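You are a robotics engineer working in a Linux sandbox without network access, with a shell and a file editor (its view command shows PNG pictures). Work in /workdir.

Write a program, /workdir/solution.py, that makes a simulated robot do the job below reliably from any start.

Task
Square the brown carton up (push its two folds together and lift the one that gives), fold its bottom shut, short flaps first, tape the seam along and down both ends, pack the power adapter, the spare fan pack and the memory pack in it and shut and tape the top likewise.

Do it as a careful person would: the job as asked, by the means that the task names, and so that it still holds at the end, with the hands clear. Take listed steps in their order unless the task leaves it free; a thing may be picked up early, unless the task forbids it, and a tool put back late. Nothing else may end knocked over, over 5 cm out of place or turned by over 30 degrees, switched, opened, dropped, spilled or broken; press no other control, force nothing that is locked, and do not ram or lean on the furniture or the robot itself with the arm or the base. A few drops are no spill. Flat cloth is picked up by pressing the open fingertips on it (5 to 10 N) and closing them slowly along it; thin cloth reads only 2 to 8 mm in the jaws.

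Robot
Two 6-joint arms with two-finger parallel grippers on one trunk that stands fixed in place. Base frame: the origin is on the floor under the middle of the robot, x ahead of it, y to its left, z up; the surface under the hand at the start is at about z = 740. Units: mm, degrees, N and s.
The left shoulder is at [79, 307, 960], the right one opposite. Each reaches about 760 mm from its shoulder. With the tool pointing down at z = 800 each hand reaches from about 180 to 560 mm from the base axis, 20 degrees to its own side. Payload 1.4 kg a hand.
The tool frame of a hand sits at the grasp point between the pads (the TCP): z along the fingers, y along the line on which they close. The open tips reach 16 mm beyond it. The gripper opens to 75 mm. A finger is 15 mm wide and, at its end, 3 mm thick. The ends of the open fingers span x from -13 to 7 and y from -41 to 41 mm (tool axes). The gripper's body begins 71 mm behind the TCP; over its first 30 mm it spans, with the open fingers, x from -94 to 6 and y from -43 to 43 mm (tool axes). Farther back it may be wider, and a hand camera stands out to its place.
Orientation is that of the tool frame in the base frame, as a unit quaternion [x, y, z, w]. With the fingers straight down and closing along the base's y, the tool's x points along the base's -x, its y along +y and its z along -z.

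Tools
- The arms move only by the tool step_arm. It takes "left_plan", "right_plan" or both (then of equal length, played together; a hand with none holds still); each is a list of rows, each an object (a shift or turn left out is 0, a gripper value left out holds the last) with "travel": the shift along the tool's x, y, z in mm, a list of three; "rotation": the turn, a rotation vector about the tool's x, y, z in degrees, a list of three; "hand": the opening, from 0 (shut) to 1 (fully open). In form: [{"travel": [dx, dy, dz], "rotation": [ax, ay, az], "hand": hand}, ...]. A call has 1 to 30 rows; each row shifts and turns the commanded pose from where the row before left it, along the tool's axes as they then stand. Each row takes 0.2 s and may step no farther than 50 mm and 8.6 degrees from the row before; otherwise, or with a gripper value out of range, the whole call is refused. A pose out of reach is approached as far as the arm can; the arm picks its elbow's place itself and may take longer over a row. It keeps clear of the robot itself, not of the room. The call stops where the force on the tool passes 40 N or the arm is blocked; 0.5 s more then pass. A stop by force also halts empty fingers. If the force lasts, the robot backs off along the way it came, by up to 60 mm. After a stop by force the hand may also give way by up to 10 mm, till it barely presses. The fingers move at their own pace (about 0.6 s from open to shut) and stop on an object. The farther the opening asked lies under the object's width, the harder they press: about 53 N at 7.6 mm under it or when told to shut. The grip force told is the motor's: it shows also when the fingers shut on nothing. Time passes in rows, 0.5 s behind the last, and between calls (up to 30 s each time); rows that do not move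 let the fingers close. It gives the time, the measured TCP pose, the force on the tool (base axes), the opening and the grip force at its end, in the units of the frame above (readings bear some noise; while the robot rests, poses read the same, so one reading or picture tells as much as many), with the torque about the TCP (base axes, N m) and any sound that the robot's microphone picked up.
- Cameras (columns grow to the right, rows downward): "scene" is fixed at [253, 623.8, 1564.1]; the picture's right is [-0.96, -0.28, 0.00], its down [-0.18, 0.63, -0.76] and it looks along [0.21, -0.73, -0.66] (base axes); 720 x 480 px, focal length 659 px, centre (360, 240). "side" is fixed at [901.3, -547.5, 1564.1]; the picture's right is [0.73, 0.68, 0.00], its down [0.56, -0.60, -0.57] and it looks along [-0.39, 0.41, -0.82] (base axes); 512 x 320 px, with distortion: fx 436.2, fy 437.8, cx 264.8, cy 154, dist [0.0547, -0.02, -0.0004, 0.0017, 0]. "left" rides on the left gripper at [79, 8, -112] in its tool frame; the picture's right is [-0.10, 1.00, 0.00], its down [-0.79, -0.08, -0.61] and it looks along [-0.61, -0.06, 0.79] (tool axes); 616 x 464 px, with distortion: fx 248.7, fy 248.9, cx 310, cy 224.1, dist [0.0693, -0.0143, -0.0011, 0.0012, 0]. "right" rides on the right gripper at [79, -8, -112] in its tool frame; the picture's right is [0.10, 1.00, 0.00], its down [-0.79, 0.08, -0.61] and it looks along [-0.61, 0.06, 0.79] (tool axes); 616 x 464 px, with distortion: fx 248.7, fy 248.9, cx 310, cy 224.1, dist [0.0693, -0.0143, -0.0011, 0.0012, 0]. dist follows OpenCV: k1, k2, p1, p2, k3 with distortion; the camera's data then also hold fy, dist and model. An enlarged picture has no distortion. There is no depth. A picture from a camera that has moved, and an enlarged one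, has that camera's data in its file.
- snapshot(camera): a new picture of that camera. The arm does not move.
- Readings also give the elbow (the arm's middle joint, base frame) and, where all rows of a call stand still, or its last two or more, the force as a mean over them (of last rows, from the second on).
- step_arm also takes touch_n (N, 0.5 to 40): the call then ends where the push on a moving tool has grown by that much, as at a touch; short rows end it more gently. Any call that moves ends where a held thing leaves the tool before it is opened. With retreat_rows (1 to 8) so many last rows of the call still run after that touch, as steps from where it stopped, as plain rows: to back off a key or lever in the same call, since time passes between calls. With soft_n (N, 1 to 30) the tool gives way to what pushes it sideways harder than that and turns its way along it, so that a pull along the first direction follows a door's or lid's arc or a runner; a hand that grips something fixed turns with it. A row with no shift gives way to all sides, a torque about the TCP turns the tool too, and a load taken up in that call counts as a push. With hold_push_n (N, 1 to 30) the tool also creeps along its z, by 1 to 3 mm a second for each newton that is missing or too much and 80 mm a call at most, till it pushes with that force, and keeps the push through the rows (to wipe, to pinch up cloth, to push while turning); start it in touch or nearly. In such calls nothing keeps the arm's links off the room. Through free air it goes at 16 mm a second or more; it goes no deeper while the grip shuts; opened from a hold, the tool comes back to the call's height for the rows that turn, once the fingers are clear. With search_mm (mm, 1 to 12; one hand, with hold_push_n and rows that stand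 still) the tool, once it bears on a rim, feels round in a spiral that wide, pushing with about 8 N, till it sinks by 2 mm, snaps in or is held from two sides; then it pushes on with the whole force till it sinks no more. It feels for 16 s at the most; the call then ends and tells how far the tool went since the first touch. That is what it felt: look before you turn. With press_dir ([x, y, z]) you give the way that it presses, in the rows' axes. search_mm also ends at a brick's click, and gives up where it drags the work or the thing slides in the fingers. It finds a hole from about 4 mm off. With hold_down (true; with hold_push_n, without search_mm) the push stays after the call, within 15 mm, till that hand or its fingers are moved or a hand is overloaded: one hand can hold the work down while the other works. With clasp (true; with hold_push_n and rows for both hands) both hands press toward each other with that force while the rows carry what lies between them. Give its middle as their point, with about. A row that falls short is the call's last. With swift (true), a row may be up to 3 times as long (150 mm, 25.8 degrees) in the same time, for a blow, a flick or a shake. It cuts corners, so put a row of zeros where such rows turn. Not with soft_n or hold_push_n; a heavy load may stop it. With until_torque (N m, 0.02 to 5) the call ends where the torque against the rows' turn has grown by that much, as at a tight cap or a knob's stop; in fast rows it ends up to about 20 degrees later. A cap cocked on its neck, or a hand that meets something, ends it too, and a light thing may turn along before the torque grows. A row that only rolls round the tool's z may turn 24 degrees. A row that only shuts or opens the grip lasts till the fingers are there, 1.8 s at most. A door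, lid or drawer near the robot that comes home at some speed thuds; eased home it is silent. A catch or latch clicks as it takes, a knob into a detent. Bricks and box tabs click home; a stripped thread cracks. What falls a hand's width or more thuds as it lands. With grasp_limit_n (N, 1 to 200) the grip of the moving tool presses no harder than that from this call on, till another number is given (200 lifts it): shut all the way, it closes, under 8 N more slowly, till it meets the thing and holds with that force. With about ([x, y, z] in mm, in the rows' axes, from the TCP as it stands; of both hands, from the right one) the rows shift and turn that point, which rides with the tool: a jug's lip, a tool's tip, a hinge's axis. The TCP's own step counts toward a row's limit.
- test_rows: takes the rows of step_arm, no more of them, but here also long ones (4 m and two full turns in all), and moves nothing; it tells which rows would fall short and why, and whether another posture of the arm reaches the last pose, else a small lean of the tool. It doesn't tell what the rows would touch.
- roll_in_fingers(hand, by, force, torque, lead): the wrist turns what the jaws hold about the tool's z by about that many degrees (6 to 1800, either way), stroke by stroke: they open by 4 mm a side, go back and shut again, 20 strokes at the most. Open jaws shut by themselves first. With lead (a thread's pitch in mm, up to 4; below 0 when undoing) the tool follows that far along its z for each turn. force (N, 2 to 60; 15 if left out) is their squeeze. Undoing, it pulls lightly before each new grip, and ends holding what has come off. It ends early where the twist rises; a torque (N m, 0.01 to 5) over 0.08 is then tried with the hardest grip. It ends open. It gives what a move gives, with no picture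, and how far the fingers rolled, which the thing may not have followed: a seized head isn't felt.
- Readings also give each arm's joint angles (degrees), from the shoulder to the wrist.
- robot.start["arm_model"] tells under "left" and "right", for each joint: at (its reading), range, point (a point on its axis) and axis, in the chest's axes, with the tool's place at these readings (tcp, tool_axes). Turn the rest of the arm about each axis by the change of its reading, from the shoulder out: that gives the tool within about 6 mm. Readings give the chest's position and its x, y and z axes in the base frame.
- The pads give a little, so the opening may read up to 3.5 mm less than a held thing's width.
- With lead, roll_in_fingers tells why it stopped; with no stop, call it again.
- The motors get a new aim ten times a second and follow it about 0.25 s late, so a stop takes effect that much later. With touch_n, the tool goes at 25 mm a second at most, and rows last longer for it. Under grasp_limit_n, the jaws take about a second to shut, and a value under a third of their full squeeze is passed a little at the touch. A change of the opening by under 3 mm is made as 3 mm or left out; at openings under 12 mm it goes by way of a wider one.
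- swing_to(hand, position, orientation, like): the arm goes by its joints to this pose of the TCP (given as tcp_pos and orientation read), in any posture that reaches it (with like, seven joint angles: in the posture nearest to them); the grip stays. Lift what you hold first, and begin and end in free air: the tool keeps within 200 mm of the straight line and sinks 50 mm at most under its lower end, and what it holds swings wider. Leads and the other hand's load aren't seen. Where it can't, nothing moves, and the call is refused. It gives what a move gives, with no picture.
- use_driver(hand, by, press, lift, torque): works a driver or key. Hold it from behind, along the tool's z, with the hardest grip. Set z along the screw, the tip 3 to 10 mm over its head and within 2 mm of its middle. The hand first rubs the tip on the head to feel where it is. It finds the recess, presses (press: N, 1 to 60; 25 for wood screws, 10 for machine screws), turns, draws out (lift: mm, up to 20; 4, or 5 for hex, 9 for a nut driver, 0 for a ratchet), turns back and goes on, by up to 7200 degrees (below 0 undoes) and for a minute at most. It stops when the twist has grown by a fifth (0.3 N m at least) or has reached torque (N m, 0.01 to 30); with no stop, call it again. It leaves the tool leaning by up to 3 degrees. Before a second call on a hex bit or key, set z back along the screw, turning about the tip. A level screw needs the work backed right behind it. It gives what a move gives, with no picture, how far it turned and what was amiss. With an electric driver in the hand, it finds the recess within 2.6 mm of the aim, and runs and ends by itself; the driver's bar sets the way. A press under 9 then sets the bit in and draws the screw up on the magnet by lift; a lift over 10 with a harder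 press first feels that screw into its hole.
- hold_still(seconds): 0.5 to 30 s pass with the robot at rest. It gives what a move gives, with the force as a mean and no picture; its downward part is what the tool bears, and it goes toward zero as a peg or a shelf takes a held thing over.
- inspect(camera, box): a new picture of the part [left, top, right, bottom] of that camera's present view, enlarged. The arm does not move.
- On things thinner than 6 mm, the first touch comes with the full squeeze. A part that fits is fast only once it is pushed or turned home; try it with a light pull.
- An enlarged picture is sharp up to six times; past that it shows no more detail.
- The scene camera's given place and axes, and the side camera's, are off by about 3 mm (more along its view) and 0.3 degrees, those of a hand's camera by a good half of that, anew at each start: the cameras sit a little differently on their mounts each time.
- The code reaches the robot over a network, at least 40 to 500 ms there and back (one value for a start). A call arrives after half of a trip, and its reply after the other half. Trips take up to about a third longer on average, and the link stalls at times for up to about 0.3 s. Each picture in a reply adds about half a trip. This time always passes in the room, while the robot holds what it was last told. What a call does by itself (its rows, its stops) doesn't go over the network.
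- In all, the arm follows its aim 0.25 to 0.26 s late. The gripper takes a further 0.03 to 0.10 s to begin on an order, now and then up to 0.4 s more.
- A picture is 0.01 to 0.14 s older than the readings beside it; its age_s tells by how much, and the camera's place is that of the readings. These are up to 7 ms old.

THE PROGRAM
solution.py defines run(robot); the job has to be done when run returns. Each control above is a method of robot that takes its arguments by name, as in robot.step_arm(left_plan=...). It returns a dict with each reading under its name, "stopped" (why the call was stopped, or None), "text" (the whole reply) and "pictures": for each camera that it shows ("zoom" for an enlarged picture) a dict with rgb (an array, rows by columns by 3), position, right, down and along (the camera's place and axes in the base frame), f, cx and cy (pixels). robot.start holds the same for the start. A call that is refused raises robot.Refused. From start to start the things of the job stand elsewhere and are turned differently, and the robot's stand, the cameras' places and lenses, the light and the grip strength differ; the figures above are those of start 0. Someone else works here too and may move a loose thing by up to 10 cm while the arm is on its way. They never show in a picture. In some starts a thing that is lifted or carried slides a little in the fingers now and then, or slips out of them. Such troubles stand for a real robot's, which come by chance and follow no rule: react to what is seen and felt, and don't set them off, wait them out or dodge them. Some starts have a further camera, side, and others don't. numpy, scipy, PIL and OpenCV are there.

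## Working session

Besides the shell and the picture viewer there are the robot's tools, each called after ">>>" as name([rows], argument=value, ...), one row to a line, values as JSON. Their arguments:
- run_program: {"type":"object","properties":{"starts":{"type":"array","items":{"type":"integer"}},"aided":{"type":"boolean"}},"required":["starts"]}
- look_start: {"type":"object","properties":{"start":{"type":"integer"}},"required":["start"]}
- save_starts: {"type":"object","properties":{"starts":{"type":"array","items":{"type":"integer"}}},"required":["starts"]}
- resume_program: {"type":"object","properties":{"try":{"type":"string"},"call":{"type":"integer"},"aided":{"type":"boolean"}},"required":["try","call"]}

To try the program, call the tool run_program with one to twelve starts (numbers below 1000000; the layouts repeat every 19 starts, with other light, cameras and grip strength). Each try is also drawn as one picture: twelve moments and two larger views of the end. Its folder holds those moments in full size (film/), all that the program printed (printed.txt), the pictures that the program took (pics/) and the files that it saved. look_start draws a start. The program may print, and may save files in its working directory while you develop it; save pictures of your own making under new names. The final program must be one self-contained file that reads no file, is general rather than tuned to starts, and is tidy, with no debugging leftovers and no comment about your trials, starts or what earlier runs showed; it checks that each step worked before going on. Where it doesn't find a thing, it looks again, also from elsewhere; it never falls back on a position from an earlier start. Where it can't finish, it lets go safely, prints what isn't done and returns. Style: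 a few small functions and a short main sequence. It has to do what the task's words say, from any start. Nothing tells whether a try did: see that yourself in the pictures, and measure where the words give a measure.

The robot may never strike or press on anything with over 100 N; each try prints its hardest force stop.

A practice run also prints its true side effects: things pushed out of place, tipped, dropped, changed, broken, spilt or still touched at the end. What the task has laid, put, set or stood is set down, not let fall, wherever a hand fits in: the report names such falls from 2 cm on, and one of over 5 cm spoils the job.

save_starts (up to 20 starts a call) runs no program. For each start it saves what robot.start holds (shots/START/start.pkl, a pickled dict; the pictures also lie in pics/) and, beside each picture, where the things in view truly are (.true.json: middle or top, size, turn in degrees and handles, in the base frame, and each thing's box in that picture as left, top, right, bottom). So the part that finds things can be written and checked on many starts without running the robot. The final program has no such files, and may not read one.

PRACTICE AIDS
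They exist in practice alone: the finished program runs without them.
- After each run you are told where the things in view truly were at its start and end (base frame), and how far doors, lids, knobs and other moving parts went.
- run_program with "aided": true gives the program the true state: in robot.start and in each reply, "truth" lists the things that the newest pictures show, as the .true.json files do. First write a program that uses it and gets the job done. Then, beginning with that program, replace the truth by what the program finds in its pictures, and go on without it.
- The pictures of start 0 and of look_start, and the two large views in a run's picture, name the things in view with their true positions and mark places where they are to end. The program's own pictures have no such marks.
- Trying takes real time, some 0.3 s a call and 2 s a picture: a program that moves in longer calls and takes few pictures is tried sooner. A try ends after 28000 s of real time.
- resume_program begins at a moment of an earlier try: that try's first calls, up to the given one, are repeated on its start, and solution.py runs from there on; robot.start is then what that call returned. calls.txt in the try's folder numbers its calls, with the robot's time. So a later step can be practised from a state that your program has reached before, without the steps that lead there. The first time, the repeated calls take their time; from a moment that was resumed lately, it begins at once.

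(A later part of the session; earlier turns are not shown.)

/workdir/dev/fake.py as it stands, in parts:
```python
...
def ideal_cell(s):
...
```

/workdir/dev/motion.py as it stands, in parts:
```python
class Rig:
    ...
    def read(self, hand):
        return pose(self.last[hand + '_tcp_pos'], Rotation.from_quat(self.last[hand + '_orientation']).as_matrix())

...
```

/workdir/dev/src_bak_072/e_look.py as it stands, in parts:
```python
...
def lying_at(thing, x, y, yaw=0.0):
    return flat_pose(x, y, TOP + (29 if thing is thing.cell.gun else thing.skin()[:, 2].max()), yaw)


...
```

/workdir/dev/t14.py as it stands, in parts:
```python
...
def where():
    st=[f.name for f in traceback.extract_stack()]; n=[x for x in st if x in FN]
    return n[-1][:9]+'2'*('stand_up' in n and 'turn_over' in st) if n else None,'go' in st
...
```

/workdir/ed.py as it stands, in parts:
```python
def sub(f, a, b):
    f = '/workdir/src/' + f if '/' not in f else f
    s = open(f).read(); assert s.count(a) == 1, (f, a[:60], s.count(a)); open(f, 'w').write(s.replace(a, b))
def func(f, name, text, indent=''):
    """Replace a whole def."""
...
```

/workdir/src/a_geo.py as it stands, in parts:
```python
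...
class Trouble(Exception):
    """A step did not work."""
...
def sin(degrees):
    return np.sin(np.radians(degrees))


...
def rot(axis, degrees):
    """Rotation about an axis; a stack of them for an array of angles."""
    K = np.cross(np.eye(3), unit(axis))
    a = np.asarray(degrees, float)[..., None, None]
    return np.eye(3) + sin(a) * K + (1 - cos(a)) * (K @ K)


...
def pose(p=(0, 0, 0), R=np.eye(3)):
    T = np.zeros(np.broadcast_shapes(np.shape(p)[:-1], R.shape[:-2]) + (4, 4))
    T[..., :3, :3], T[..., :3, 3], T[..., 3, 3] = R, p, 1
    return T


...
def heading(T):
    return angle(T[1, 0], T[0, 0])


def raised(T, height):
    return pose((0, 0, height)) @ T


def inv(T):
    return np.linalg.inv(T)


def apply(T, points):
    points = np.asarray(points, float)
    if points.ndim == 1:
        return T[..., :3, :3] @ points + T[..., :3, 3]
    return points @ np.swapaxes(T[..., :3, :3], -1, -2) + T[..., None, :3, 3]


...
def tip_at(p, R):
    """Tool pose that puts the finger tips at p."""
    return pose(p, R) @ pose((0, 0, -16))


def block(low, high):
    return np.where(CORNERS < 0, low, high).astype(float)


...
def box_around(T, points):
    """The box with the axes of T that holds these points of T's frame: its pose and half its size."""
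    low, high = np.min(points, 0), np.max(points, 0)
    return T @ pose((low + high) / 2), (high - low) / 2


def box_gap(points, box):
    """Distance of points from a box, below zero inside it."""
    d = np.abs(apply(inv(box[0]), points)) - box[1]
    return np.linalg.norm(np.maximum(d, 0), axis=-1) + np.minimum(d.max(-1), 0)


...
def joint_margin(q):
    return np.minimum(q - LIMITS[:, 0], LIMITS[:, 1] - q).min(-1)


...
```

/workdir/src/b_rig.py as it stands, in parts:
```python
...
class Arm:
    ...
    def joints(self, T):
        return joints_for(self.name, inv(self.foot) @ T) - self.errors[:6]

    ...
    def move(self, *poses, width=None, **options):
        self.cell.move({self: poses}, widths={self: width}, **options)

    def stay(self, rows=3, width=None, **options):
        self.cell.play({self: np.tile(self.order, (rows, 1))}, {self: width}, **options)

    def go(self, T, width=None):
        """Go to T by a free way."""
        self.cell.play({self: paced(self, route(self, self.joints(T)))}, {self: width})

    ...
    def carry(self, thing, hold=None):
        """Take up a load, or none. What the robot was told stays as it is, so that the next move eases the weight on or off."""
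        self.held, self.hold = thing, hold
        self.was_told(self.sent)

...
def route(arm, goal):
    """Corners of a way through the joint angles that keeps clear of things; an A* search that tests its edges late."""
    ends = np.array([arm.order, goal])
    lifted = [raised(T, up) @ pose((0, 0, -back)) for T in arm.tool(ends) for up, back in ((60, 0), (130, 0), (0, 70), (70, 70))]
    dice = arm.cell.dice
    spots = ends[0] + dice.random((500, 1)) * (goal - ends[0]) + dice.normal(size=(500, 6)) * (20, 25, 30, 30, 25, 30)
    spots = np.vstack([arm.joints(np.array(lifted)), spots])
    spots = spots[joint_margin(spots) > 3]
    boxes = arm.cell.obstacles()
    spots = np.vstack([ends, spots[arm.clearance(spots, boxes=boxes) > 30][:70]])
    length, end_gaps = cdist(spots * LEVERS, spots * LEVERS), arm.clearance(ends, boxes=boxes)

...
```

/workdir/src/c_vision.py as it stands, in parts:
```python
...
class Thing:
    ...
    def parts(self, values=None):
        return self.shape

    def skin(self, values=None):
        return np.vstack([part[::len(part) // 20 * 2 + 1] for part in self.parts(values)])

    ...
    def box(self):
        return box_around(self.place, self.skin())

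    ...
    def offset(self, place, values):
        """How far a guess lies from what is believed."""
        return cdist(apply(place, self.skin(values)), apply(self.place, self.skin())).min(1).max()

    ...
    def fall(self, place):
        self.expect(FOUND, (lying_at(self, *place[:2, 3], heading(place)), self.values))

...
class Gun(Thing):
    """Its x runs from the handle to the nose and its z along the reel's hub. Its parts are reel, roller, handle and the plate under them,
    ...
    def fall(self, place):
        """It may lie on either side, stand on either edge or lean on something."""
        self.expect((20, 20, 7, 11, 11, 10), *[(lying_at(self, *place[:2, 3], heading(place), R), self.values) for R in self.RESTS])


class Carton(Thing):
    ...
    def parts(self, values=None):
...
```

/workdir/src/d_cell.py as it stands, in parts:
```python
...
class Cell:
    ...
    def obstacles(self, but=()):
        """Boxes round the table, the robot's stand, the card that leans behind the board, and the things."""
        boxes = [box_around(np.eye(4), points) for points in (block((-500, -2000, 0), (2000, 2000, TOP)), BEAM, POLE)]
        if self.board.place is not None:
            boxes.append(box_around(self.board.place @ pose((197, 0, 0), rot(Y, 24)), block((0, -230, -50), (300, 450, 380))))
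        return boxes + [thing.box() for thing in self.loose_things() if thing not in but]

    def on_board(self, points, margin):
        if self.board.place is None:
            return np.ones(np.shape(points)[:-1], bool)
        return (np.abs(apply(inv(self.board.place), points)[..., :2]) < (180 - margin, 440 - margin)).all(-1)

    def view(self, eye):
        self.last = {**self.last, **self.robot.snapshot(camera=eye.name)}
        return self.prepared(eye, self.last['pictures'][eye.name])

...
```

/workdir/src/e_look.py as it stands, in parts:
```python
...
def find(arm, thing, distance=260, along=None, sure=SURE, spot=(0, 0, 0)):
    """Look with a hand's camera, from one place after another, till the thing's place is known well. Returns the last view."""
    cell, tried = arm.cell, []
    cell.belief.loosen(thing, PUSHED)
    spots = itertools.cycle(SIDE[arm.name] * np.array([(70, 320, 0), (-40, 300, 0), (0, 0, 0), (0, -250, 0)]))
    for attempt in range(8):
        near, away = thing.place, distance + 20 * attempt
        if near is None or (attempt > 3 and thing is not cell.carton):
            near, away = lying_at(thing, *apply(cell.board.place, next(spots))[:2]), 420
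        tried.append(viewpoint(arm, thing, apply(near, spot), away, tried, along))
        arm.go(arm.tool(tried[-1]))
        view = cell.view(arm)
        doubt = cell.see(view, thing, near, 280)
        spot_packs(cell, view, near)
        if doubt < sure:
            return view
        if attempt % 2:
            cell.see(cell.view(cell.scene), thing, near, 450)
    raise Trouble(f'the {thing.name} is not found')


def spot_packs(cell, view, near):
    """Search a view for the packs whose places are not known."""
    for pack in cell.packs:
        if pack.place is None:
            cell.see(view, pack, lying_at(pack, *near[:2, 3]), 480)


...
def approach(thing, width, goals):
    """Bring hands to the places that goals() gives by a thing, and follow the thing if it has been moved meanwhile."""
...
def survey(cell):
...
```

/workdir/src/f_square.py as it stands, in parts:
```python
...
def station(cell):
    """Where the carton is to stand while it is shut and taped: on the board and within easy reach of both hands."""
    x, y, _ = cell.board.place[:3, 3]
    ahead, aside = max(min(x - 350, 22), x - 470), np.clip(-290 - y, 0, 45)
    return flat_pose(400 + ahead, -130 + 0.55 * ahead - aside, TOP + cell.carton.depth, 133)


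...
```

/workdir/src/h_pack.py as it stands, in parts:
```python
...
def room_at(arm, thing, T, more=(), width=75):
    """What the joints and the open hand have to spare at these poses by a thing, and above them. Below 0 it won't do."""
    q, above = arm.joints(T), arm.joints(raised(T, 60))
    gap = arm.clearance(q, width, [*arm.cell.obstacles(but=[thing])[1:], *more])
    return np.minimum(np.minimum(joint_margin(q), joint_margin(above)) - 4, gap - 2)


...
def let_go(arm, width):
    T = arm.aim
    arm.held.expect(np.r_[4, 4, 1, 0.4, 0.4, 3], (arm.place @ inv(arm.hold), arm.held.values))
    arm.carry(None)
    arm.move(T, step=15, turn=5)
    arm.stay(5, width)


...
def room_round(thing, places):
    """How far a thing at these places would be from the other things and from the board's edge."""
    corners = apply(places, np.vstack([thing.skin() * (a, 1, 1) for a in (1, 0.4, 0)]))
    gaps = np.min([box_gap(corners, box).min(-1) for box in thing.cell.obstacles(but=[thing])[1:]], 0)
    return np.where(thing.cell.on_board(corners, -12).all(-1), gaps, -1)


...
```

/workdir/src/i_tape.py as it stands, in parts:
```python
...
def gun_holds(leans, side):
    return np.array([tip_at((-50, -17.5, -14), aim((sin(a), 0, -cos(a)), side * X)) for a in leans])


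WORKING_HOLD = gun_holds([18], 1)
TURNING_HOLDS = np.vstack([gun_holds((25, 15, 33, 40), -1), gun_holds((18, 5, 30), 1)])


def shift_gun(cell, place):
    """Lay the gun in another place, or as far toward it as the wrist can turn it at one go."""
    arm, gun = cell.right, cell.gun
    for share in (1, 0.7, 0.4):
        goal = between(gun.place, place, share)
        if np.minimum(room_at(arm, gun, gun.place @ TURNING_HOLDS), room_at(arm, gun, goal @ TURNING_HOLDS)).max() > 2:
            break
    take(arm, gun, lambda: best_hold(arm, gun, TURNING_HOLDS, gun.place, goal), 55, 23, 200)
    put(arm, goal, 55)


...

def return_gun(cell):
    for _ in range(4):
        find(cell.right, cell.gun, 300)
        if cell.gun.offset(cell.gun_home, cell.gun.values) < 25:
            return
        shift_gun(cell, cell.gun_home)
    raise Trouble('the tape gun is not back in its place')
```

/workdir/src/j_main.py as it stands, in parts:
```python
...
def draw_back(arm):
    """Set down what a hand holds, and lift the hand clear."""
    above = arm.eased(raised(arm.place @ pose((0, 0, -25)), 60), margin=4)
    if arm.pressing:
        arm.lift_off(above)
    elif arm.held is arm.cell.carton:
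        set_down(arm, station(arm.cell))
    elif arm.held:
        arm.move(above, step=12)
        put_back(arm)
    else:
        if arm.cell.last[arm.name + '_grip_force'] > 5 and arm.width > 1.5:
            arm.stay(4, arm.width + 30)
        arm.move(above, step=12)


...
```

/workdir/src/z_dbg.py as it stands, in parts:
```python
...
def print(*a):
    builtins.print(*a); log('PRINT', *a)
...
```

```bash
cd /workdir && cat src/z_dbg.py dev/x2.py ed.py; cat dev/t14.py
```

```text
# ================================================================ DEBUG (not in the final program)
import sys, builtins, glob, pickle, traceback, time
from PIL import Image
np.set_printoptions(precision=1, suppress=True, linewidth=220)
_log = open('log.txt', 'w')
def log(*a):
    builtins.print(*a, file=_log, flush=True)
def print(*a):
    builtins.print(*a); log('PRINT', *a)
NAMES = {'fan pack': 'spare fan pack', 'power adapter': 'power adapter', 'memory pack': 'memory pack', 'tape gun': 'red tape gun', 'board': 'grey work board'}
class Counted:
    def __init__(self, robot, n=0):
        self._r, self.n, self.start, self.Refused = robot, n, robot.start, robot.Refused
    def __getattr__(self, k):
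        f = getattr(self._r, k)
        def call(**a):
            self.n += 1
            r = f(**a)
            x = [l for l in r['text'].split('\n') if l and not l.startswith(('time', 'left_', 'right_', 'chest', 'left j', 'right j', 'taken', 'stops so', 'truth', 'picture', 'scene', 'left:', 'right:'))]
            if x and k == 'step_arm': log('      [%d]' % self.n, ' / '.join(x)[:200])
            return r
        return call
def ints(v): return ','.join('?' if x != x else str(int(round(x))) for x in v)
def truth(cell):
    return {t['name'].replace('brown carton ', ''): t for t in cell.last.get('truth') or []}
def carton_truth(cell):
    T = truth(cell)
    if 'brown carton' not in T: return None
    Zs = [unit(T[k]['axis']) for k in ('left wall', 'right wall', 'back wall') if k in T]
    Xs = [s * unit(T[k]['axis']) for k, s in (('back bottom flap', -1), ('front bottom flap', 1), ('back top flap', 1), ('front top flap', -1)) if k in T]
    ws = [T[k]['now'] for k in ('left wall', 'right wall') if k in T] + [180 - T[k]['now'] for k in ('back wall',) if k in T]
    if not Zs or not Xs: return None
    R = aim(Zs[0], Xs[0]); w = np.mean(ws)
    C = pose(np.array(T['brown carton']['centre']) - 76.7 * R[:, 1] * sin(w) - 75 * R[:, 0] * cos(w), R)
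    fl = [T.get(f'{a} {b} flap', {}).get('now', np.nan) for b in ('bottom', 'top') for a in ('left', 'right', 'front', 'back')]
    if R[2, 2] < -0.5:
        return C @ pose(R=rot(X, 180)), np.array([w - 90] + [fl[k] for k in (4, 5, 7, 6, 0, 1, 3, 2)])
    return C, np.array([90 - w] + fl)
def against_truth(thing):
    cell = thing.cell
    if thing.place is None: return 'unknown'
    if thing is cell.carton:
        t = carton_truth(cell)
        if t is None: return f'at {thing.place[:3, 3]} {thing.values.round()}'
        return f'err {ints(nudge_between(t[0], thing.place)[[0, 1, 2, 5]])} T {ints(t[1][:5])} E {ints(thing.values[:5])}'
    t = truth(cell).get(NAMES[thing.name])
    if t is None: return f'at {thing.place[:3, 3]} y{heading(thing.place):.0f}'
    extra = f" tilt {np.degrees(np.arccos(thing.place[2, 2])):.0f}/{t.get('tilt', 0)} h {ints(apply(thing.place, (-93.5, -18, 0.5)) - t['handles'][0])} g{len(thing.guesses)}" if thing is cell.gun and thing.fallen else ''
    return f"err {ints(thing.place[:3, 3] - t['centre'])} {(heading(thing.place) - t['yaw'] + 45) % 90 - 45:.1f}" + extra
_pics = [0]
def overlay(v, things, text=''):
    im = (v.rgb * (0.6 + 0.4 * v.inside[..., None])).astype(np.uint8).copy()
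    for t in things:
        if t.place is None: continue
        parts = [apply(inv(v.place) @ t.place, p) for p in t.parts()]
        e, s, n = outline(v, parts, t.outlined, 5)
        for p in outline_pixels(v, parts, e, s): cv2.circle(im, (int(round(p[0])), int(round(p[1]))), 1, (255, 0, 255), -1)
    cv2.putText(im, text, (5, im.shape[0] - 8), 0, 0.7, (255, 255, 0), 2)
    return im
def state_of(cell):
    items = {i.name: i for i in [cell.left, cell.right, cell.scene, cell.board, cell.carton, cell.gun] + cell.packs}
    plain = lambda o: {k: v for k, v in o.__dict__.items() if k not in ('cell', 'colours', 'held', 'shape', 'yaws', 'robot', 'arms', 'left', 'right', 'scene', 'board', 'carton', 'gun', 'packs', 'belief')}
    d = dict(items={k: plain(v) for k, v in items.items()}, cell=plain(cell), cov=cell.belief.covariance, spans={k.name: v for k, v in cell.belief.spans.items()},
             held={a.name: a.held and a.held.name for a in cell.arms.values()}, n=cell.robot.n)
    d['cell']['last'] = {k: v for k, v in cell.last.items() if k != 'pictures'}
    return d
def restore(cell, d):
    items = {i.name: i for i in [cell.left, cell.right, cell.scene, cell.board, cell.carton, cell.gun] + cell.packs}
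    for k, v in d['items'].items(): items[k].__dict__.update(v)
    cell.__dict__.update(d['cell']); cell.belief.covariance = d['cov']; cell.belief.spans = {items[k]: v for k, v in d['spans'].items()}
    for k, v in d['held'].items(): cell.arms[k].held = v and items[v]
    cell.robot.n = d['n']; cell.packs = [p for p in cell.packs if p.name in d['items']]
def checkpoint(cell, name):
    pickle.dump(state_of(cell), open(f'cp_{name}.pkl', 'wb')); log('CHECKPOINT', name, cell.robot.n, 't', cell.last['time'])
def begin(robot):
    cell = Cell(Counted(robot)); cell.stage = None
    if robot.start['time'] > 0:
        for f in sorted(glob.glob('/workdir/runs/*/cp_*.pkl'), reverse=True):
            d = pickle.load(open(f, 'rb')); l = d['cell']['last']
            if abs(l['time'] - robot.start['time']) < 3 and all(np.allclose(l[k], robot.start[k], atol=1.5) for k in ('left_tcp_pos', 'right_tcp_pos')):
                restore(cell, d); cell.stage = f.split('cp_')[1][:-4]; log('RESUMED', f); break
        else: raise SystemExit('no checkpoint')
    return cell
def steps(cell, *pairs):
    names = [n for n, _ in pairs]
    try:
        for n, f in pairs[names.index(cell.stage) + 1 if cell.stage else 0:]:
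            VERBOSE[0] = n != 'surveyed'; f(cell); checkpoint(cell, n)
    except Exception: log(''.join(l for l in traceback.format_exc().splitlines(True) if l.strip(' ~^\n')))
_see, _update, _prepared = Cell.see, Belief.update, Cell.prepared
def prepared(self, eye, picture):
    v = _prepared(self, eye, picture); v.picture = picture
    return v
def update(self, view, thing, fit):
    view.fit = fit; _update(self, view, thing, fit)
def see(self, view, thing, *a, **k):
    view.fit = None; before = pickle.dumps(dict(state=state_of(self), picture=view.picture, thing=thing.name, eye=view.eye.name, args=a, options=k))
    ok = _see(self, view, thing, *a, **k); _pics[0] += 1
    log(f'see{_pics[0]} {view.eye.name} {thing.name}', f'{view.fit.share:.2f}/{view.fit.count} d{ok:.1f} {against_truth(thing)}' if ok < 1e9 else 'NO')
    Image.fromarray(overlay(view, [thing], f'{_pics[0]} {thing.name} {ok:.1f}')).save(f's{_pics[0]:03d}.jpg', quality=88)
    if ok > 1e9 or KEEP: open(f's{_pics[0]:03d}.pkl', 'wb').write(before)
    return ok
KEEP = True
Cell.see, Belief.update, Cell.prepared = see, update, prepared
def shot(cell, camera='scene', point=None, half=250):
    r = cell.robot.snapshot(camera=camera); p = r['pictures'][camera]
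    if point is not None:
        v = View(cell.scene, p); u, w = v.project(np.array(point, float)); H, W = p['rgb'].shape[:2]
        a = min(half * p['f'] / np.linalg.norm(np.array(point) - p['position']), W / 2); b = a * H / W
        u, w = np.clip(u, a, W - a), np.clip(w, b, H - b)
        p = cell.robot.inspect(camera=camera, box=[int(u - a), int(w - b), int(u + a), int(w + b)])['pictures']['zoom']
    _pics[0] += 1; Image.fromarray(p['rgb']).save(f's{_pics[0]:03d}.jpg', quality=88); log(f'   shot{_pics[0]}')
VERBOSE = [False]
_play = Cell.play
def play(self, paths, widths, **options):
    try:
        return _play(self, paths, widths, **options)
    finally:
        watch(self, sys._getframe(1).f_code.co_name)
        if VERBOSE[0] and sys._getframe(1).f_code.co_name != 'go':
            t = carton_truth(self); C = t[0] if t else self.carton.place
            o = ''
            for a in paths:
                p = apply(inv(C) @ a.place @ inv(a.hold), ROLLER) if a.held is self.gun else apply(inv(C), a.tip)
                o += f' {a.name[0]} {ints(p)} F{ints(C[:3, :3].T @ a.force)}' + (f' w{a.width:.0f}' if a.width > 1 else '')
            log(f'[{self.robot.n}]' + o, '|', '' if t is None else f'{ints(C[:3, 3])} y{heading(C):.0f} t{np.degrees(np.arccos(min(1, np.abs(C[2, :3]).max()))):.0f} ' + ints(t[1][:5]))
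Cell.play = play
_was = {}
def watch(cell, how):
    for name, t in truth(cell).items():
        if name in NAMES.values() or name == 'brown carton':
            p, held = np.array(t['centre']), any(a.held and NAMES.get(a.held.name, 'brown carton') == name for a in cell.arms.values())
            if name in _was and not held and not _was[name][1] and np.linalg.norm(p - _was[name][0]) > 20 and (name != 'brown carton' or how == 'go' == _was[name][2] ):
                log('MOVED', name, ints(_was[name][0]), '->', ints(p), 'in', how, 'call', _was[name][3], cell.robot.n)
            _was[name] = p, held, how, cell.robot.n
    for a in cell.arms.values():
        if a.held: _was.pop(NAMES.get(a.held.name, 'brown carton'), None)
_check_hold = check_hold
def check_hold(arm):
    h = arm.hold; _check_hold(arm); d = h @ inv(arm.hold); log('HOLD', arm.held.name, ints(d[:3, 3]), ints(rotvec(d[:3, :3])))
_Trouble_init = Trouble.__init__
def _ti(self, *a):
    _Trouble_init(self, *a); log('TROUBLE', a[0][:110], '<', ' '.join(f.name for f in traceback.extract_stack()[::-1][1:9] if f.name not in ('play', 'move', 'attempt', 'run', '<lambda>'))[:90])
Trouble.__init__ = _ti

def doing(cell, step, *a):
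    if not attempt(cell, step, *a): raise RuntimeError('gave up')
    log('STATE', against_truth(cell.carton))
LABELS = 'surveyed room standing shut taped turned pack1 pack2 packed shut2 taped2'.split()
def run(robot):
    steps(begin(robot), *[(n, lambda c, s=s: doing(c, *s[1:])) for n, s in zip(LABELS, STEPS)], ('home', lambda c: doing(c, return_gun)), ('end', withdraw))
def sub(f, a, b):
    f = '/workdir/src/' + f if '/' not in f else f
    s = open(f).read(); assert s.count(a) == 1, (f, a[:60], s.count(a)); open(f, 'w').write(s.replace(a, b))
def func(f, name, text, indent=''):
    """Replace a whole def."""
    import re
    f = '/workdir/src/' + f
    L = open(f).read().split('\n')
    i = [k for k, l in enumerate(L) if l.startswith(f'{indent}def {name}(')]; assert len(i) == 1, (name, i); i = i[0]
    j = i + 1
    while j < len(L) and (L[j] == '' or L[j].startswith(indent + ' ')): j += 1
    while L[j - 1] == '': j -= 1
    L[i:j] = text.strip('\n').split('\n') if text.strip() else []
    open(f, 'w').write(re.sub(r'\n{4,}', '\n\n\n', '\n'.join(L)))
"""t14.py [layouts]: whole job on the ideal robot; least joint margin, clearance and most easing per function"""
import sys; args=sys.argv[1:]; sys.argv=['x']
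exec(open('/workdir/dev/t9.py').read().split('_parking=parking')[0])
tape_shows=lambda a:True; check_hold=lambda a:0
Arm.lift_off=lambda s,*p:(setattr(s,'pressing',False),s.move(*p))
_rows,_eased=Arm.aims,Arm.eased; low={}
FN=('lay_tape','hold_long_flaps','tip_over','recentre','stand_up','fold_short','crease_left_flap','fold_long','fold_long_flaps','push_folds')
def where():
    st=[f.name for f in traceback.extract_stack()]; n=[x for x in st if x in FN]
    return n[-1][:9]+'2'*('stand_up' in n and 'turn_over' in st) if n else None,'go' in st
def note(k,i,v): a=low.setdefault(k,[99,99,99]); a[i]=min(a[i],int(v))
def rows(self,path):
    n,go=where()
    if n and not go and not (self.held is self.cell.carton):
        note(n+self.name[0].upper(),0,joint_margin(path).min())
        note(n+self.name[0].upper(),1,self.clearance(path,boxes=self.cell.obstacles(but=[self.cell.carton,self.cell.gun])[n=='push_fold':]).min())
    return _rows(self,path)
def eased(self,T,*a,**k):
    E=_eased(self,T,*a,**k); n,_=where()
    if n: note(n+self.name[0].upper(),2,-np.linalg.norm(nudge_between(T,E)[3:]))
    return E
Arm.aims,Arm.eased=rows,eased
import os
exec(os.environ.get('VAR',''))
LIM=int(os.environ.get('LIM',6))
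def report(): r=' '.join(f'{k}{v}'.replace(' ','') for k,v in low.items() if v[0]<6 or v[1]<LIM or v[2]<-18); low.clear(); return r
_park=park
def park(p):
    r=_park(p); p.cell.parks+=p.name[0]+('' if p.cell.carton.lies else "'") if r else '-'; return r
def one(s):
    c=ideal_cell(s); c.parks=''
    try:
        for name,f,*a in STEPS: f(c,*a)
        return_gun(c); return f'{s} OK {c.robot.rows} {c.parks} '+report()
    except Trouble as e: return f'{s} {e} {[(f.name,f.lineno) for f in traceback.extract_tb(e.__traceback__)[1:5]]} '+report()
if __name__=='__main__':
    import multiprocessing as mp
    with mp.Pool(2) as p:
        for r in p.imap(one,list(map(int,args)) if args else range(19)): print(r)
```

```bash
cd /workdir && cat dev/t9.py | head -80; nproc; time OMP_NUM_THREADS=1 python3 dev/t14.py 2>&1 | cut -c1-220
```

```text
exec(open('/workdir/dev/fake.py').read())
log=lambda *a:0; ints=lambda v:''; tape_shows=lambda a:0; lies_inside=lambda p:True
import traceback,sys
Arm.pushing=lambda s,T,f,p=None:T
_take=take
def take(arm,thing,ch,width,thickness,force):
    arm.cell.robot.thick=thickness
    try: _take(arm,thing,ch,width,thickness,force)
    finally: pass
_sa=Ideal.step_arm
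def sa(s,**k):
    r=_sa(s,**k)
    for h in SIDE:
        if 'grasp_limit_n' in k and k.get(h+'_plan') and s.w[h]==0: s.w[h]=getattr(s,'thick',3); s.thick=3
    return s.reply()
Ideal.step_arm=sa
_parking=parking
_park=park
def park(p):
    T=_parking(p.cell.left,p); a='L'
    if T is None: T=_parking(p.cell.right,p); a='R'
    print(a,' ',p.name[:3],'way' if in_the_way(p,p.place)>0 else 'reach',*p.place[:2,3].round().astype(int),round(heading(p.place)),'->',*(['NONE'] if T is None else [*T[:2,3].round().astype(int),round(heading(T))]),end=';'); return _park(p)
for s in (map(int,sys.argv[1:]) if sys.argv[1:] else range(19)):
    c=ideal_cell(s); t0=time.time()
    try:
        survey(c); make_room(c); rest(c.left)
        print(' |',end='')
        c.carton.place=station(c); c.carton.place[2,3]=UPRIGHT; c.carton.values=np.r_[0,np.zeros(4),np.full(4,90.)]
        pack_all(c); print(' OK',s)
    except Trouble as e: print(s,e,[(f.name,f.lineno) for f in traceback.extract_tb(e.__traceback__)[1:5]])
2
0 OK 3210 --- lay_tapeR[26,4,99]
1 OK 3047 - lay_tapeR[24,4,99]
2 OK 3108 -- push_foldL[32,0,0] stand_upL[12,3,99] lay_tapeR[23,0,99]
3 OK 3186 --- push_foldL[45,0,0] lay_tapeR[26,4,99]
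4 OK 3137 -- push_foldL[46,0,0] lay_tapeR[24,4,99]
5 OK 3176 --- push_foldL[46,0,0] lay_tapeR[25,4,99]
6 OK 3297 --- lay_tapeR[24,4,99]
7 OK 3013 - stand_upL[13,4,99] lay_tapeR[24,4,99]
8 OK 3303 ---- lay_tapeR[24,4,99]
9 OK 3279 --- fold_shorR[11,64,-23] crease_leR[11,49,-24] fold_longR[13,51,-19] lay_tapeR[31,2,99] tip_overR[11,69,-20]
10 OK 3238 --- lay_tapeR[24,4,99]
11 OK 3181 -- lay_tapeR[24,4,99]
12 OK 3063 - lay_tapeR[24,4,99]
13 OK 3097 -- lay_tapeR[25,4,99]
14 OK 3170 --- crease_leR[11,49,-20] lay_tapeR[27,4,99]
15 OK 3052 - push_foldL[47,0,0] lay_tapeR[24,4,99]
16 OK 3298 ---- fold_shorR[11,65,-22] crease_leR[11,49,-22] fold_longR[12,51,-19] lay_tapeR[31,3,99] tip_overR[11,76,-20]
17 OK 3103 - lay_tapeR[24,4,99]
18 OK 3059 - lay_tapeR[24,4,99]
real	2m5.382s
user	3m57.037s
sys	0m1.632s
```

```bash
cd /workdir && ls runs | tail -30 | tr '\n' ' '; for d in 077_start13 074_start8; do echo == $d; grep -n -B12 -A3 -m1 "TROUBLE the tape gun slip" runs/$d/log.txt | cut -c1-170; done; cat dev/t24.py
```

```text
070_start9 071_start9 072_start2 072_start3 072_start5 072_start7 072_start8 072_start9 073_start3 074_start2 074_start3 074_start8 074_start9 075_start2 076_start2 077_start10 077_start11 077_start13 077_start14 077_start16 077_start5 078_start13 079_start13 080_start10 081_start40 081_start44 081_start47 081_start48 081_start49 081_start54 == 077_start13
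138-[162] r -357,258,-101 F3,1,1 w22 | 428,-106,869 y133 t0 0,?,87,52,?
139-[163] r -357,258,-102 F-2,-1,0 w55 | 428,-106,869 y133 t0 0,?,87,52,?
140-[164] r -353,260,-51 F-2,0,0 w55 | 428,-106,869 y133 t0 0,?,87,52,?
141-see63 right tape gun 0.85/148 d1.5 err 0,-1,0 -0.0
142-see64 scene tape gun NO
143-see65 right tape gun 0.96/186 d0.7 err -1,-1,1 -0.2
144-[171] r -357,260,-63 F3,-1,1 w55 | 428,-106,869 y133 t0 0,?,87,52,?
145-[172] r -357,259,-102 F0,-1,0 w55 | 428,-106,869 y133 t0 0,?,87,52,?
146-[173] r -357,259,-103 F1,1,0 w22 | 428,-106,869 y133 t0 0,?,87,52,?
147-[174] r -357,62,-75 F3,0,-4 w22 | 428,-106,869 y133 t0 0,?,87,52,?
148-[175] r -354,63,-30 F-2,0,-6 w22 | 428,-106,869 y133 t0 0,?,87,52,?
149-      [177] stopped in row 30 (right hand): the held thing left the tool; the commanded pose is now the measured one
150:TROUBLE the tape gun slipped out of the right hand < lose_hold go approach hold_long_flaps tape
151-PRINT Trouble: the tape gun slipped out of the right hand.
152-[178] l 86,-4,224 F1,0,-2 w72 | 428,-106,869 y133 t0 0,95,87,52,50
153-[179] r -345,62,294 F2,0,-2 | 428,-106,869 y133 t0 0,95,87,52,50
== 074_start8
160-[193] l 70,1,69 F3,-1,3 w72 | 384,-166,869 y133 t0 0,92,88,64,62
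161-[194] l 70,1,56 F0,0,6 w41 | 384,-166,869 y133 t0 0,92,89,81,80
162-[195] l 70,2,45 F5,-1,15 w41 | 385,-166,869 y133 t0 0,92,90,90,90
163-[196] r -157,-2,-16 F-4,0,-3 w22 | 385,-167,869 y133 t0 0,92,90,90,90
164-[197] r -144,-2,-15 F-2,-2,-3 w22 | 385,-167,869 y133 t0 0,92,90,90,90
165-[198] r -124,0,-15 F-2,0,-5 w22 | 385,-167,869 y133 t0 0,92,90,90,90
166-      [199] heard: rip
167-[199] r -123,2,15 F-3,1,-7 w22 | 385,-167,869 y133 t0 0,92,90,90,90
168-      [200] heard: rip
169-[200] r -123,1,40 F-4,0,-6 w22 | 385,-167,869 y133 t0 0,92,90,90,90
170-[201] r -129,-3,53 F4,1,-6 w22 | 385,-168,869 y133 t0 0,92,90,90,90
171-      [202] heard: snap / stopped in row 4 (right hand): the held thing left the tool; the commanded pose is now the measured one
172:TROUBLE the tape gun slipped out of the right hand < lose_hold roll lay_tape tape
173-[202] r -170,-15,282 F-3,-1,1 | 385,-168,869 y133 t0 0,92,90,90,90
174-PRINT Trouble: the tape gun slipped out of the right hand.
175-[203] l 80,-1,125 F-2,-1,0 w42 | 385,-168,869 y133 t0 0,92,87,53,52
"""t24.py RUN first last: the saved looks for a fallen gun, each from scratch"""
exec(open('/workdir/dev/replay.py').read().split("if __name__")[0])
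ims=[]
for run,a,b in zip(sys.argv[1::3],sys.argv[2::3],sys.argv[3::3]):
  G=None; files=[f'/workdir/runs/{run}/s{n:03d}.pkl' for n in range(int(a),int(b)+1)]
  tr=[t for f in files for t in load(f)['state']['cell']['last'].get('truth') or [] if 'gun' in t['name']][:1]
  for f in files:
    d=load(f); st=d['state']
    if d['thing']!='tape gun': continue
    c=Cell(Counted(type('R',(),dict(start=st['cell']['last'],Refused=None)))); restore(c,st); c.last['truth']=tr
    G=c.gun.place if G is None else G
    c.gun.fall(G); c.gun.fallen=True; v=c.prepared(c.scene if d['eye']=='scene' else c.arms[d['eye']],d['picture']); fits=[]; F=Belief.fit
    def fit(self,view,thing,place,values):
        r=F(self,view,thing,place,values); fits.append((r,(place,values))); return r
    Belief.fit=fit; t0=time.time(); r=c.see(v,c.gun,G,450 if d['eye']=='scene' else 280); Belief.fit=F
    fits.sort(key=lambda p:-p[0].share**3*p[0].count)
    if r>1e9: a_,p=fits[0]; c.gun.place,c.gun.values=p; c.gun.correct(a_.change)
    print(f[-12:-4],d['eye'],[(round(a.share,2),a.count,int(np.degrees(np.arccos(nudged(p[0],a.change)[2,2])))) for a,p in fits[:4]],round(r,1),against_truth(c.gun),f'{time.time()-t0:.0f}s')
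    ims.append(overlay(v,[c.gun],f[-12:-4]+f' {r:.1f}'))
sheet(ims,5,0.5)
```

```bash
cd /workdir && grep -l "slipped out" runs/*/log.txt | while read f; do echo $f $(grep -m3 "TROUBLE.*slipped out" $f | cut -c9-110 | tr '\n' '|'); done | tail -30; cat dev/fake.py
```

```text
runs/074_start8/log.txt the tape gun slipped out of the right hand < lose_hold roll lay_tape tape|
runs/077_start10/log.txt the tape gun slipped out of the right hand < lose_hold roll lay_tape tape|
runs/077_start13/log.txt the tape gun slipped out of the right hand < lose_hold go approach hold_long_flaps tape|
runs/081_start49/log.txt the fan pack slipped out of the left hand < lose_hold go approach stow pack_in|
"""Ideal robot and ideal looks for reach and clearance checks."""
exec(open('/workdir/dev/lib.py').read())
class Ideal:
    Refused=RuntimeError
    def __init__(s,start):
        s.start=start; s.T={h:pose(start[h+'_tcp_pos'],Rotation.from_quat(start[h+'_orientation']).as_matrix()) for h in SIDE}; s.w={h:75 for h in SIDE}; s.rows=s.calls=s.pics=0; s.cell=None
    def reply(s):
        r=dict(stopped=None,text='heard: rip, rip, rip, snap',pictures=s.start['pictures'],time=0)
        for h in SIDE:
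            T=s.T[h]
            if s.cell and s.cell.arms[h].held is not None:
                a=s.cell.arms[h]; q=joints_for(h,T); T=link_frames(h,q+a.sag(q))[-1]
            r.update({h+'_tcp_pos':T[:3,3].tolist(),h+'_orientation':Rotation.from_matrix(T[:3,:3]).as_quat(),h+'_gripper_width':s.w[h],h+'_wrist_force':[0,0,0],h+'_torque':[0,0,0]})
        return r
    def step_arm(s,left_plan=None,right_plan=None,**k):
        s.calls+=1; s.rows+=len(left_plan or right_plan)
        for h,p in (('left',left_plan),('right',right_plan)):
            for r in p or []:
                assert np.linalg.norm(r['travel'])<=50 and np.linalg.norm(r['rotation'])<=8.6,r
                s.T[h]=s.T[h]@pose(r['travel'],from_rotvec(r['rotation']))
                if 'hand' in r: s.w[h]=r['hand']*75
        return s.reply()
    def snapshot(s,camera): s.pics+=1; return s.reply()
    def hold_still(s,seconds): return s.reply()
def ideal_cell(s):
    st=load(f'/workdir/shots/{s}/start.pkl'); r=Ideal(st); c=Cell(r); r.cell=c; T=things(s)
    b=np.array(T['grey work board']['centre'],float); t=T.get('brown carton',{'centre':b+(-30,75,0),'yaw':-90})
    true={c.board:flat_pose(b[0],b[1],TOP,0),c.gun:flat_pose(b[0]-4,b[1]-308,777,6),
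          c.carton:flat_pose(*t['centre'][:2],TOP,t['yaw']+90)@pose((0,0,3.5),LYING)@pose((-75,-2.6,0))}
    for p in c.packs:
        t=T[{'fan pack':'spare fan pack'}.get(p.name,p.name)]; true[p]=lying_at(p,*t['centre'][:2],t['yaw']+90)
    def see(view,thing,near=None,reach=0):
        thing.guesses=[]
        if thing in true: thing.place=true.pop(thing)
        c.belief.reset(thing,np.full(6+len(thing.values),0.5)); return 1.0
    c.see=see; c.prepared=lambda e,p:None
    return c
```

```bash
cd /workdir && cat > /tmp/e1.py <<'EOF'
exec(open('/workdir/ed.py').read())
sub('a_geo.py', '''def inv(T):''', '''def backed(T, distance):
    """A tool pose, drawn back along the fingers."""
    return T @ pose((0, 0, -distance))


def inv(T):''')
sub('a_geo.py', "    return pose(p, R) @ pose((0, 0, -16))", "    return backed(pose(p, R), 16)")
sub('b_rig.py', "raised(T, up) @ pose((0, 0, -back)) for T", "backed(raised(T, up), back) for T")
sub('j_main.py', "raised(arm.place @ pose((0, 0, -25)), 60)", "raised(backed(arm.place, 25), 60)")
sub('d_cell.py', '''            boxes.append(box_around(self.board.place @ pose((197, 0, 0), rot(Y, 24)), block((0, -230, -50), (300, 450, 380))))''',
'''            foot = pose((290 if self.gun.fallen else 197, 0, 0), rot(Y, 24))
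            boxes.append(box_around(self.board.place @ foot, block((0, -230, -50), (300, 450, 380))))''')
func('h_pack.py', 'take', '''
def take(arm, thing, choose_hold, width, thickness, force, away=raised):
    """Grip a thing that lies on the board, by the hold that choose_hold() gives, and lift it a little."""
    approach(thing, width, lambda: {arm: away(thing.place @ choose_hold(), 60)})
    hold = choose_hold()
    T = thing.place @ hold
    arm.move(away(T, 38), step=15)
    arm.move(T, step=8)
    arm.stay(8, 0, grasp_limit_n=force)
    if not -5 < arm.width - thickness < 4 + 25 * math.hypot(hold[0, 1], hold[2, 1]):
        arm.stay(4, width)
        arm.move(away(T, 60), step=12)
        raise Trouble(f'the {thing.name} is not gripped')
    arm.source = thing.place
    arm.carry(thing, hold)
    arm.move(raised(T, 15), step=6, turn=4)
''')
func('h_pack.py', 'put', '''
def put(arm, place, width, away=raised):
    """Lay what a hand holds on the board."""
    thing, T = arm.held, place @ arm.hold
    arm.move(raised(T, 15), step=15, turn=4)
    arm.move(raised(T, -1), step=5)
    let_go(arm, width)
    thing.place = lying_at(thing, *thing.place[:2, 3], heading(thing.place))
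    arm.move(away(T, 60), step=15)
''')
sub('e_look.py', '''        doubt = cell.see(view, thing, near, 280)
        spot_packs(cell, view, near)
        if doubt < sure:
            return view
        if attempt % 2:
            cell.see(cell.view(cell.scene), thing, near, 450)
''', '''        doubt = cell.see(view, thing, near, 380 if thing.fallen else 280)
        spot_packs(cell, view, near)
        if doubt < sure:
            return view
        if doubt == math.inf and thing.fallen:
            thing.fall(thing.place)
        if attempt % 2:
            cell.see(cell.view(cell.scene), thing, near, 450)
''')
sub('i_tape.py', '''def shift_gun(cell, place):''', '''def rolling_move(cell, holds):
    """Of these holds, and of the places where the gun belongs, the pair that brings its hub most nearly upward."""
    arm, gun, home = cell.right, cell.gun, cell.gun_home
    for tilt in LAYING_TILTS:
        x, y, turn = (a.ravel() for a in np.meshgrid((-90, -45, 0), (-30, 20), range(-180, 180, 20)))
        places = lying_at(gun, home[0, 3] + x, home[1, 3] + y, heading(home) + turn, tilt)
        T = places[:, None] @ holds
        room = np.minimum(joint_margin(arm.joints(backed(T, 60))) - 4, np.minimum(room_round(gun, places), 30)[:, None] - 15)
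        good = np.minimum(room, joint_margin(arm.joints(T)) - 4) > 0
        if good.any():
            room[good] = np.minimum(room[good], room_at(arm, gun, T[good], cell.obstacles()[:1], 58))
            score = np.where(good & (room > 0), np.minimum(room, 10) - np.abs(turn)[:, None] / 20 - np.arange(len(holds)) / 2, -np.inf)
            k, j = np.unravel_index(score.argmax(), score.shape)
            if score[k, j] > -np.inf:
                return holds[j], places[k]
    raise Trouble('the tape gun lies where it cannot be gripped')


def right_gun(cell):
    """Take the fallen gun by its handle and roll it toward its proper side. Let go aslant, it sinks down on that side."""
    arm, gun = cell.right, cell.gun
    ground = box_around(np.eye(4), block((0, -2000, 0), (2000, 2000, apply(gun.place, np.vstack(gun.parts()))[:, 2].min())))
    T = gun.place @ ROLLED_HOLDS
    room = np.minimum(room_at(arm, gun, T, [ground, box_around(gun.place, gun.parts()[0])], 58), joint_margin(arm.joints(backed(T, 60))) - 4)
    order = np.argsort(15 * np.abs(ROLLED_HOLDS[:, 1, 1] * ROLLED_HOLDS[:, 2, 1]) - np.minimum(room, 10))
    hold, _ = rolling_move(cell, ROLLED_HOLDS[order[room[order] > 0]])
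    take(arm, gun, lambda: hold, 58, 23, 200, backed)
    arm.move(raised(arm.aim, 45), step=12)
    check_hold(arm)
    _, place = rolling_move(cell, arm.hold[None])
    arm.go(raised(place @ arm.hold, 50))
    put(arm, place, 70, backed)
    gun.fall(place)


def shift_gun(cell, place):''')
sub('i_tape.py', '''gun_holds((18, 5, 30), 1)])
''', '''gun_holds((18, 5, 30), 1)])
ROLLED_HOLDS = np.array([pose((0, -17.5, 0), rot(X, roll)) @ pose((0, 17.5, 4)) @ hold
                         for roll in range(0, 360, 15) for side in (1, -1) for hold in gun_holds(range(-30, 61, 15), side)])
LAYING_TILTS = [rot(Y, min(21 * sin(roll), 0)) @ rot(X, roll) for roll in (0, -12, 12, -25, 25, -40, 40, -55, -90, -100, 180)]
''')
func('i_tape.py', 'return_gun', '''
def return_gun(cell):
    gun = cell.gun
    for _ in range(7):
        find(cell.right, gun, 300)
        if gun.fallen:
            find(cell.right, gun, 300, (0.7, 0.4, -1))
        if gun.place[2, 2] < 0.98 or not cell.on_board(gun.place[:3, 3], 70):
            right_gun(cell)
        elif gun.offset(cell.gun_home, gun.values) > 25:
            shift_gun(cell, cell.gun_home)
        else:
            gun.fallen = False
            return
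    raise Trouble('the tape gun is not back in its place')
''')
sub('i_tape.py', '''    arm, gun = cell.right, cell.gun
    find(arm, gun, 300)
    if cell.gun_home is None:''', '''    arm, gun = cell.right, cell.gun
    if gun.fallen:
        return_gun(cell)
    find(arm, gun, 300)
    if cell.gun_home is None:''')
EOF
python3 /tmp/e1.py && cat > dev/t25.py <<'EOF'
"""t25.py: righting a fallen gun on the ideal robot, from random places"""
import sys; args=sys.argv[1:]; sys.argv=['x']
exec(open('/workdir/dev/t9.py').read().split('_parking=parking')[0])
check_hold=lambda a:0
_put=put
def put(arm,place,width,away=raised):
    _put(arm,place,width,away); t=np.degrees(np.arccos(place[2,2])); c=arm.cell
    c.notes+=f' [{"roll" if away is backed else "shift"} {t:.0f} y{heading(place):.0f} h{np.degrees(np.arctan2(arm.hold[2,1],arm.hold[1,1])):.0f}]'
    c.next=lying_at(c.gun,*place[:2,3],heading(place),np.eye(3) if t<65 else Gun.RESTS[2] if t<120 else Gun.RESTS[1])
def one(k):
    r=np.random.default_rng(k); s=k%19; c=ideal_cell(s); c.notes=''; c.next=None
    survey(c); c.gun_home=c.gun.place; c.carton.values=np.r_[0,90,87,52,50,np.zeros(4)]; c.carton.place=station(c); c.packs=[]
    see=c.see
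    def see2(view,thing,near=None,reach=0):
        if thing is c.gun and c.next is not None: thing.place,c.next=c.next,None
        return see(view,thing)
    c.see=see2
    a=r.choice([0,0,1,1,2,3,4])
    while True:
        P=lying_at(c.gun,c.board.place[0,3]+r.uniform(-120,240),r.uniform(-520,0),r.uniform(-180,180),Gun.RESTS[a])
        if box_gap(apply(P,c.gun.skin()),c.carton.box()).min()>5: break
    c.gun.place=P; c.gun.fallen=True; t0=time.time()
    try: return_gun(c); e='OK'
    except Trouble as x: e=f'{x} {[f.name for f in traceback.extract_tb(x.__traceback__)[2:5]]}'
    h=apply(P,(-50,-18,0))
    return f'{k} a{a} handle {h[0]:.0f},{h[1]:.0f} y{heading(P):.0f}{c.notes} {e} {time.time()-t0:.0f}s'
if __name__=='__main__':
    import multiprocessing as mp
    with mp.Pool(2) as p:
        for r in p.imap(one,list(map(int,args)) if args else range(40)): print(r)
EOF
cat dev/lib.py | head -20; time OMP_NUM_THREADS=1 python3 dev/t25.py 2>&1 | cut -c1-200
```

```text
import glob
for _f in sorted(glob.glob('/workdir/src/[a-x]_*.py')): exec(compile(open(_f).read(),_f,'exec'))
import pickle,json,time
from PIL import Image
np.set_printoptions(precision=1, suppress=True, linewidth=220)
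def load(f):
    f=glob.glob(f)[0] if '*' in f else f
    return pickle.load(open(f,'rb'))
def save(im,f='/workdir/v/a.png'): Image.fromarray(np.asarray(im).astype(np.uint8)).save(f)
def sheet(ims,cols=3,scale=1,f='/workdir/v/a.png'):
    ims=[cv2.resize(i,(int(616*scale),int(464*scale)),interpolation=cv2.INTER_AREA) for i in ims]
    ims+=[0*ims[0]]*(-len(ims)%cols); save(np.vstack([np.hstack(ims[k:k+cols]) for k in range(0,len(ims),cols)]),f)
def things(s):
    d={}
    for k in (s%19,s%19+19):
        for f in glob.glob(f'/workdir/shots/{k}/pics/*.true.json'):
            for t in json.load(open(f))['things']: d.setdefault(t['name'],t)
    return d
class Fake:
    def __init__(s,start): s.start=start
0 a3 handle 529,-494 y-174 the tape gun lies where it cannot be gripped ['right_gun', 'rolling_move'] 0s
1 a1 handle 724,-478 y162 the tape gun lies where it cannot be gripped ['right_gun', 'rolling_move'] 0s
multiprocessing.pool.RemoteTraceback: 
"""
Traceback (most recent call last):
  File "/workdir/dev/t25.py", line 23, in one
    try: return_gun(c); e='OK'
         ~~~~~~~~~~^^^
  File "/workdir/src/i_tape.py", line 185, in return_gun
    right_gun(cell)
    ~~~~~~~~~^^^^^^
  File "/workdir/src/i_tape.py", line 42, in right_gun
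    take(arm, gun, lambda: hold, 58, 23, 200, backed)
    ~~~~^^^^^^^^^^^^^^^^^^^^^^^^^^^^^^^^^^^^^^^^^^^^^
TypeError: take() takes 6 positional arguments but 7 were given
"""

The above exception was the direct cause of the following exception:

Traceback (most recent call last):
  File "/workdir/dev/t25.py", line 30, in <module>
    for r in p.imap(one,list(map(int,args)) if args else range(40)): print(r)
             ~~~~~~^^^^^^^^^^^^^^^^^^^^^^^^^^^^^^^^^^^^^^^^^^^^^^^^
TypeError: take() takes 6 positional arguments but 7 were given
real	0m3.404s
user	0m5.949s
sys	0m0.191s
```

```bash
cd /workdir && sed -i 's/def take(arm,thing,ch,width,thickness,force):/def take(arm,thing,ch,width,thickness,force,*m):/; s/try: _take(arm,thing,ch,width,thickness,force)/try: _take(arm,thing,ch,width,thickness,force,*m)/' dev/t9.py && time OMP_NUM_THREADS=1 python3 dev/t25.py 2>&1 | cut -c1-200 | sed 's/the tape gun lies where it cannot be gripped/NOGRIP/'
```

```text
0 a3 handle 529,-494 y-174 NOGRIP ['right_gun', 'rolling_move'] 0s
1 a1 handle 724,-478 y162 NOGRIP ['right_gun', 'rolling_move'] 0s
2 a3 handle 234,-417 y57 NOGRIP ['right_gun', 'rolling_move'] 0s
3 a3 handle 372,-288 y-8 NOGRIP ['right_gun', 'rolling_move'] 1s
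4 a3 handle 621,-252 y-25 NOGRIP ['right_gun', 'rolling_move'] 0s
multiprocessing.pool.RemoteTraceback: 
"""
Traceback (most recent call last):
  File "/workdir/dev/t25.py", line 23, in one
    try: return_gun(c); e='OK'
         ~~~~~~~~~~^^^
  File "/workdir/src/i_tape.py", line 185, in return_gun
    right_gun(cell)
    ~~~~~~~~~^^^^^^
  File "/workdir/src/i_tape.py", line 47, in right_gun
    put(arm, place, 70, backed)
    ~~~^^^^^^^^^^^^^^^^^^^^^^^^
  File "/workdir/dev/t25.py", line 8, in put
    c.notes+=f' [{"roll" if away is backed else "shift"} {t:.0f} y{heading(place):.0f} h{np.degrees(np.arctan2(arm.hold[2,1],arm.hold[1,1])):.0f}]'
                                                                                                               ~~~~~~~~^^^^^
TypeError: 'NoneType' object is not subscriptable
"""

The above exception was the direct cause of the following exception:

Traceback (most recent call last):
  File "/workdir/dev/t25.py", line 30, in <module>
    for r in p.imap(one,list(map(int,args)) if args else range(40)): print(r)
             ~~~~~~^^^^^^^^^^^^^^^^^^^^^^^^^^^^^^^^^^^^^^^^^^^^^^^^
TypeError: 'NoneType' object is not subscriptable
real	0m6.017s
user	0m11.110s
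sys	0m0.218s
```

```bash
cd /workdir && cat > dev/t26.py <<'EOF'
import sys; args=sys.argv[1:]; sys.argv=['x']
exec(open('/workdir/dev/t9.py').read().split('_parking=parking')[0])
c=ideal_cell(int(args[0]) if args else 0); survey(c); c.gun_home=home=c.gun.place; c.carton.values=np.r_[0,90,87,52,50,np.zeros(4)]; c.carton.place=station(c); c.packs=[]
arm,gun=c.right,c.gun; gun.fallen=True; print(c.board.place[:2,3],home[:2,3])
x,y,turn=(a.ravel() for a in np.meshgrid(range(-120,121,40),(-60,-20,20,60),range(-180,180,20)))
H=ROLLED_HOLDS.reshape(24,-1,4,4)
for roll,tilt in zip((0,-12,12,-25,25,-40,40,-55,-90,-100,180),LAYING_TILTS):
    places=lying_at(gun,home[0,3]+x,home[1,3]+y,heading(home)+turn,tilt); places=places[room_round(gun,places)>15]; o=[]
    for k in range(24):
        T=places[:,None]@H[k]; good=np.minimum(joint_margin(arm.joints(backed(T,60))),joint_margin(arm.joints(T)))>4
        n=(room_at(arm,gun,T[good],c.obstacles()[:1],58)>0).sum() if good.any() else 0
        if good.any(): o.append(f'{(k*15+180)%360-180}:{good.sum()}/{n}')
    print(roll,len(places),*o)
EOF
OMP_NUM_THREADS=1 python3 dev/t26.py 0
```

```text
[ 504. -280.] [ 500. -588.]
0 188 0:652/565 15:664/550 30:686/523 45:701/0 60:689/0 75:478/0 90:114/0 -90:123/0 -75:399/0 -60:578/0 -45:585/0 -30:582/446 -15:586/478
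-12 183 0:565/461 15:606/519 30:628/516 45:637/548 60:660/484 75:613/0 90:403/0 105:50/0 -90:2/0 -75:180/0 -60:419/0 -45:549/0 -30:544/470 -15:553/465
12 184 0:630/528 15:664/561 30:684/585 45:683/594 60:554/286 75:212/0 90:1/0 -105:60/0 -90:344/0 -75:549/405 -60:561/517 -45:556/472 -30:569/491 -15:598/516
-25 177 0:531/452 15:542/447 30:574/471 45:606/502 60:626/548 75:623/525 90:585/431 105:338/145 120:35/0 -75:5/0 -60:202/0 -45:424/325 -30:515/432 -15:518/450
25 167 0:573/498 15:587/494 30:593/542 45:500/444 60:234/0 75:5/0 -120:29/0 -105:301/0 -90:521/481 -75:539/493 -60:533/496 -45:550/521 -30:560/534 -15:566/526
-40 184 0:549/488 15:548/467 30:545/458 45:578/477 60:615/517 75:636/565 90:632/498 105:572/447 120:337/262 135:61/0 -60:15/0 -45:224/118 -30:452/380 -15:525/464
40 169 0:629/604 15:644/585 30:555/509 45:252/0 60:5/0 -135:29/0 -120:304/264 -105:535/494 -90:542/496 -75:535/514 -60:542/511 -45:565/539 -30:582/538 -15:607/578
-55 203 0:497/456 15:539/460 30:564/488 45:595/508 60:646/553 75:700/601 90:726/560 105:695/575 120:635/517 135:391/313 150:85/36 -45:30/0 -30:222/149 -15:440/382
-90 207 0:159/48 15:385/305 30:530/444 45:594/486 60:647/497 75:686/538 90:673/523 105:657/506 120:649/511 135:606/521 150:567/435 165:410/297 -180:169/53 -165:7/0 -15:8/0
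-100 215 0:40/26 15:241/132 30:483/381 45:590/466 60:648/511 75:713/517 90:729/562 105:707/544 120:704/556 135:687/553 150:632/550 165:536/437 -180:341/244 -165:101/41 -150:2/0
180 179 90:93/0 105:413/0 120:637/0 135:652/0 150:663/0 165:680/557 -180:717/612 -165:651/523 -150:671/0 -135:672/0 -120:639/0 -105:456/0 -90:110/0 -75:2/0
```

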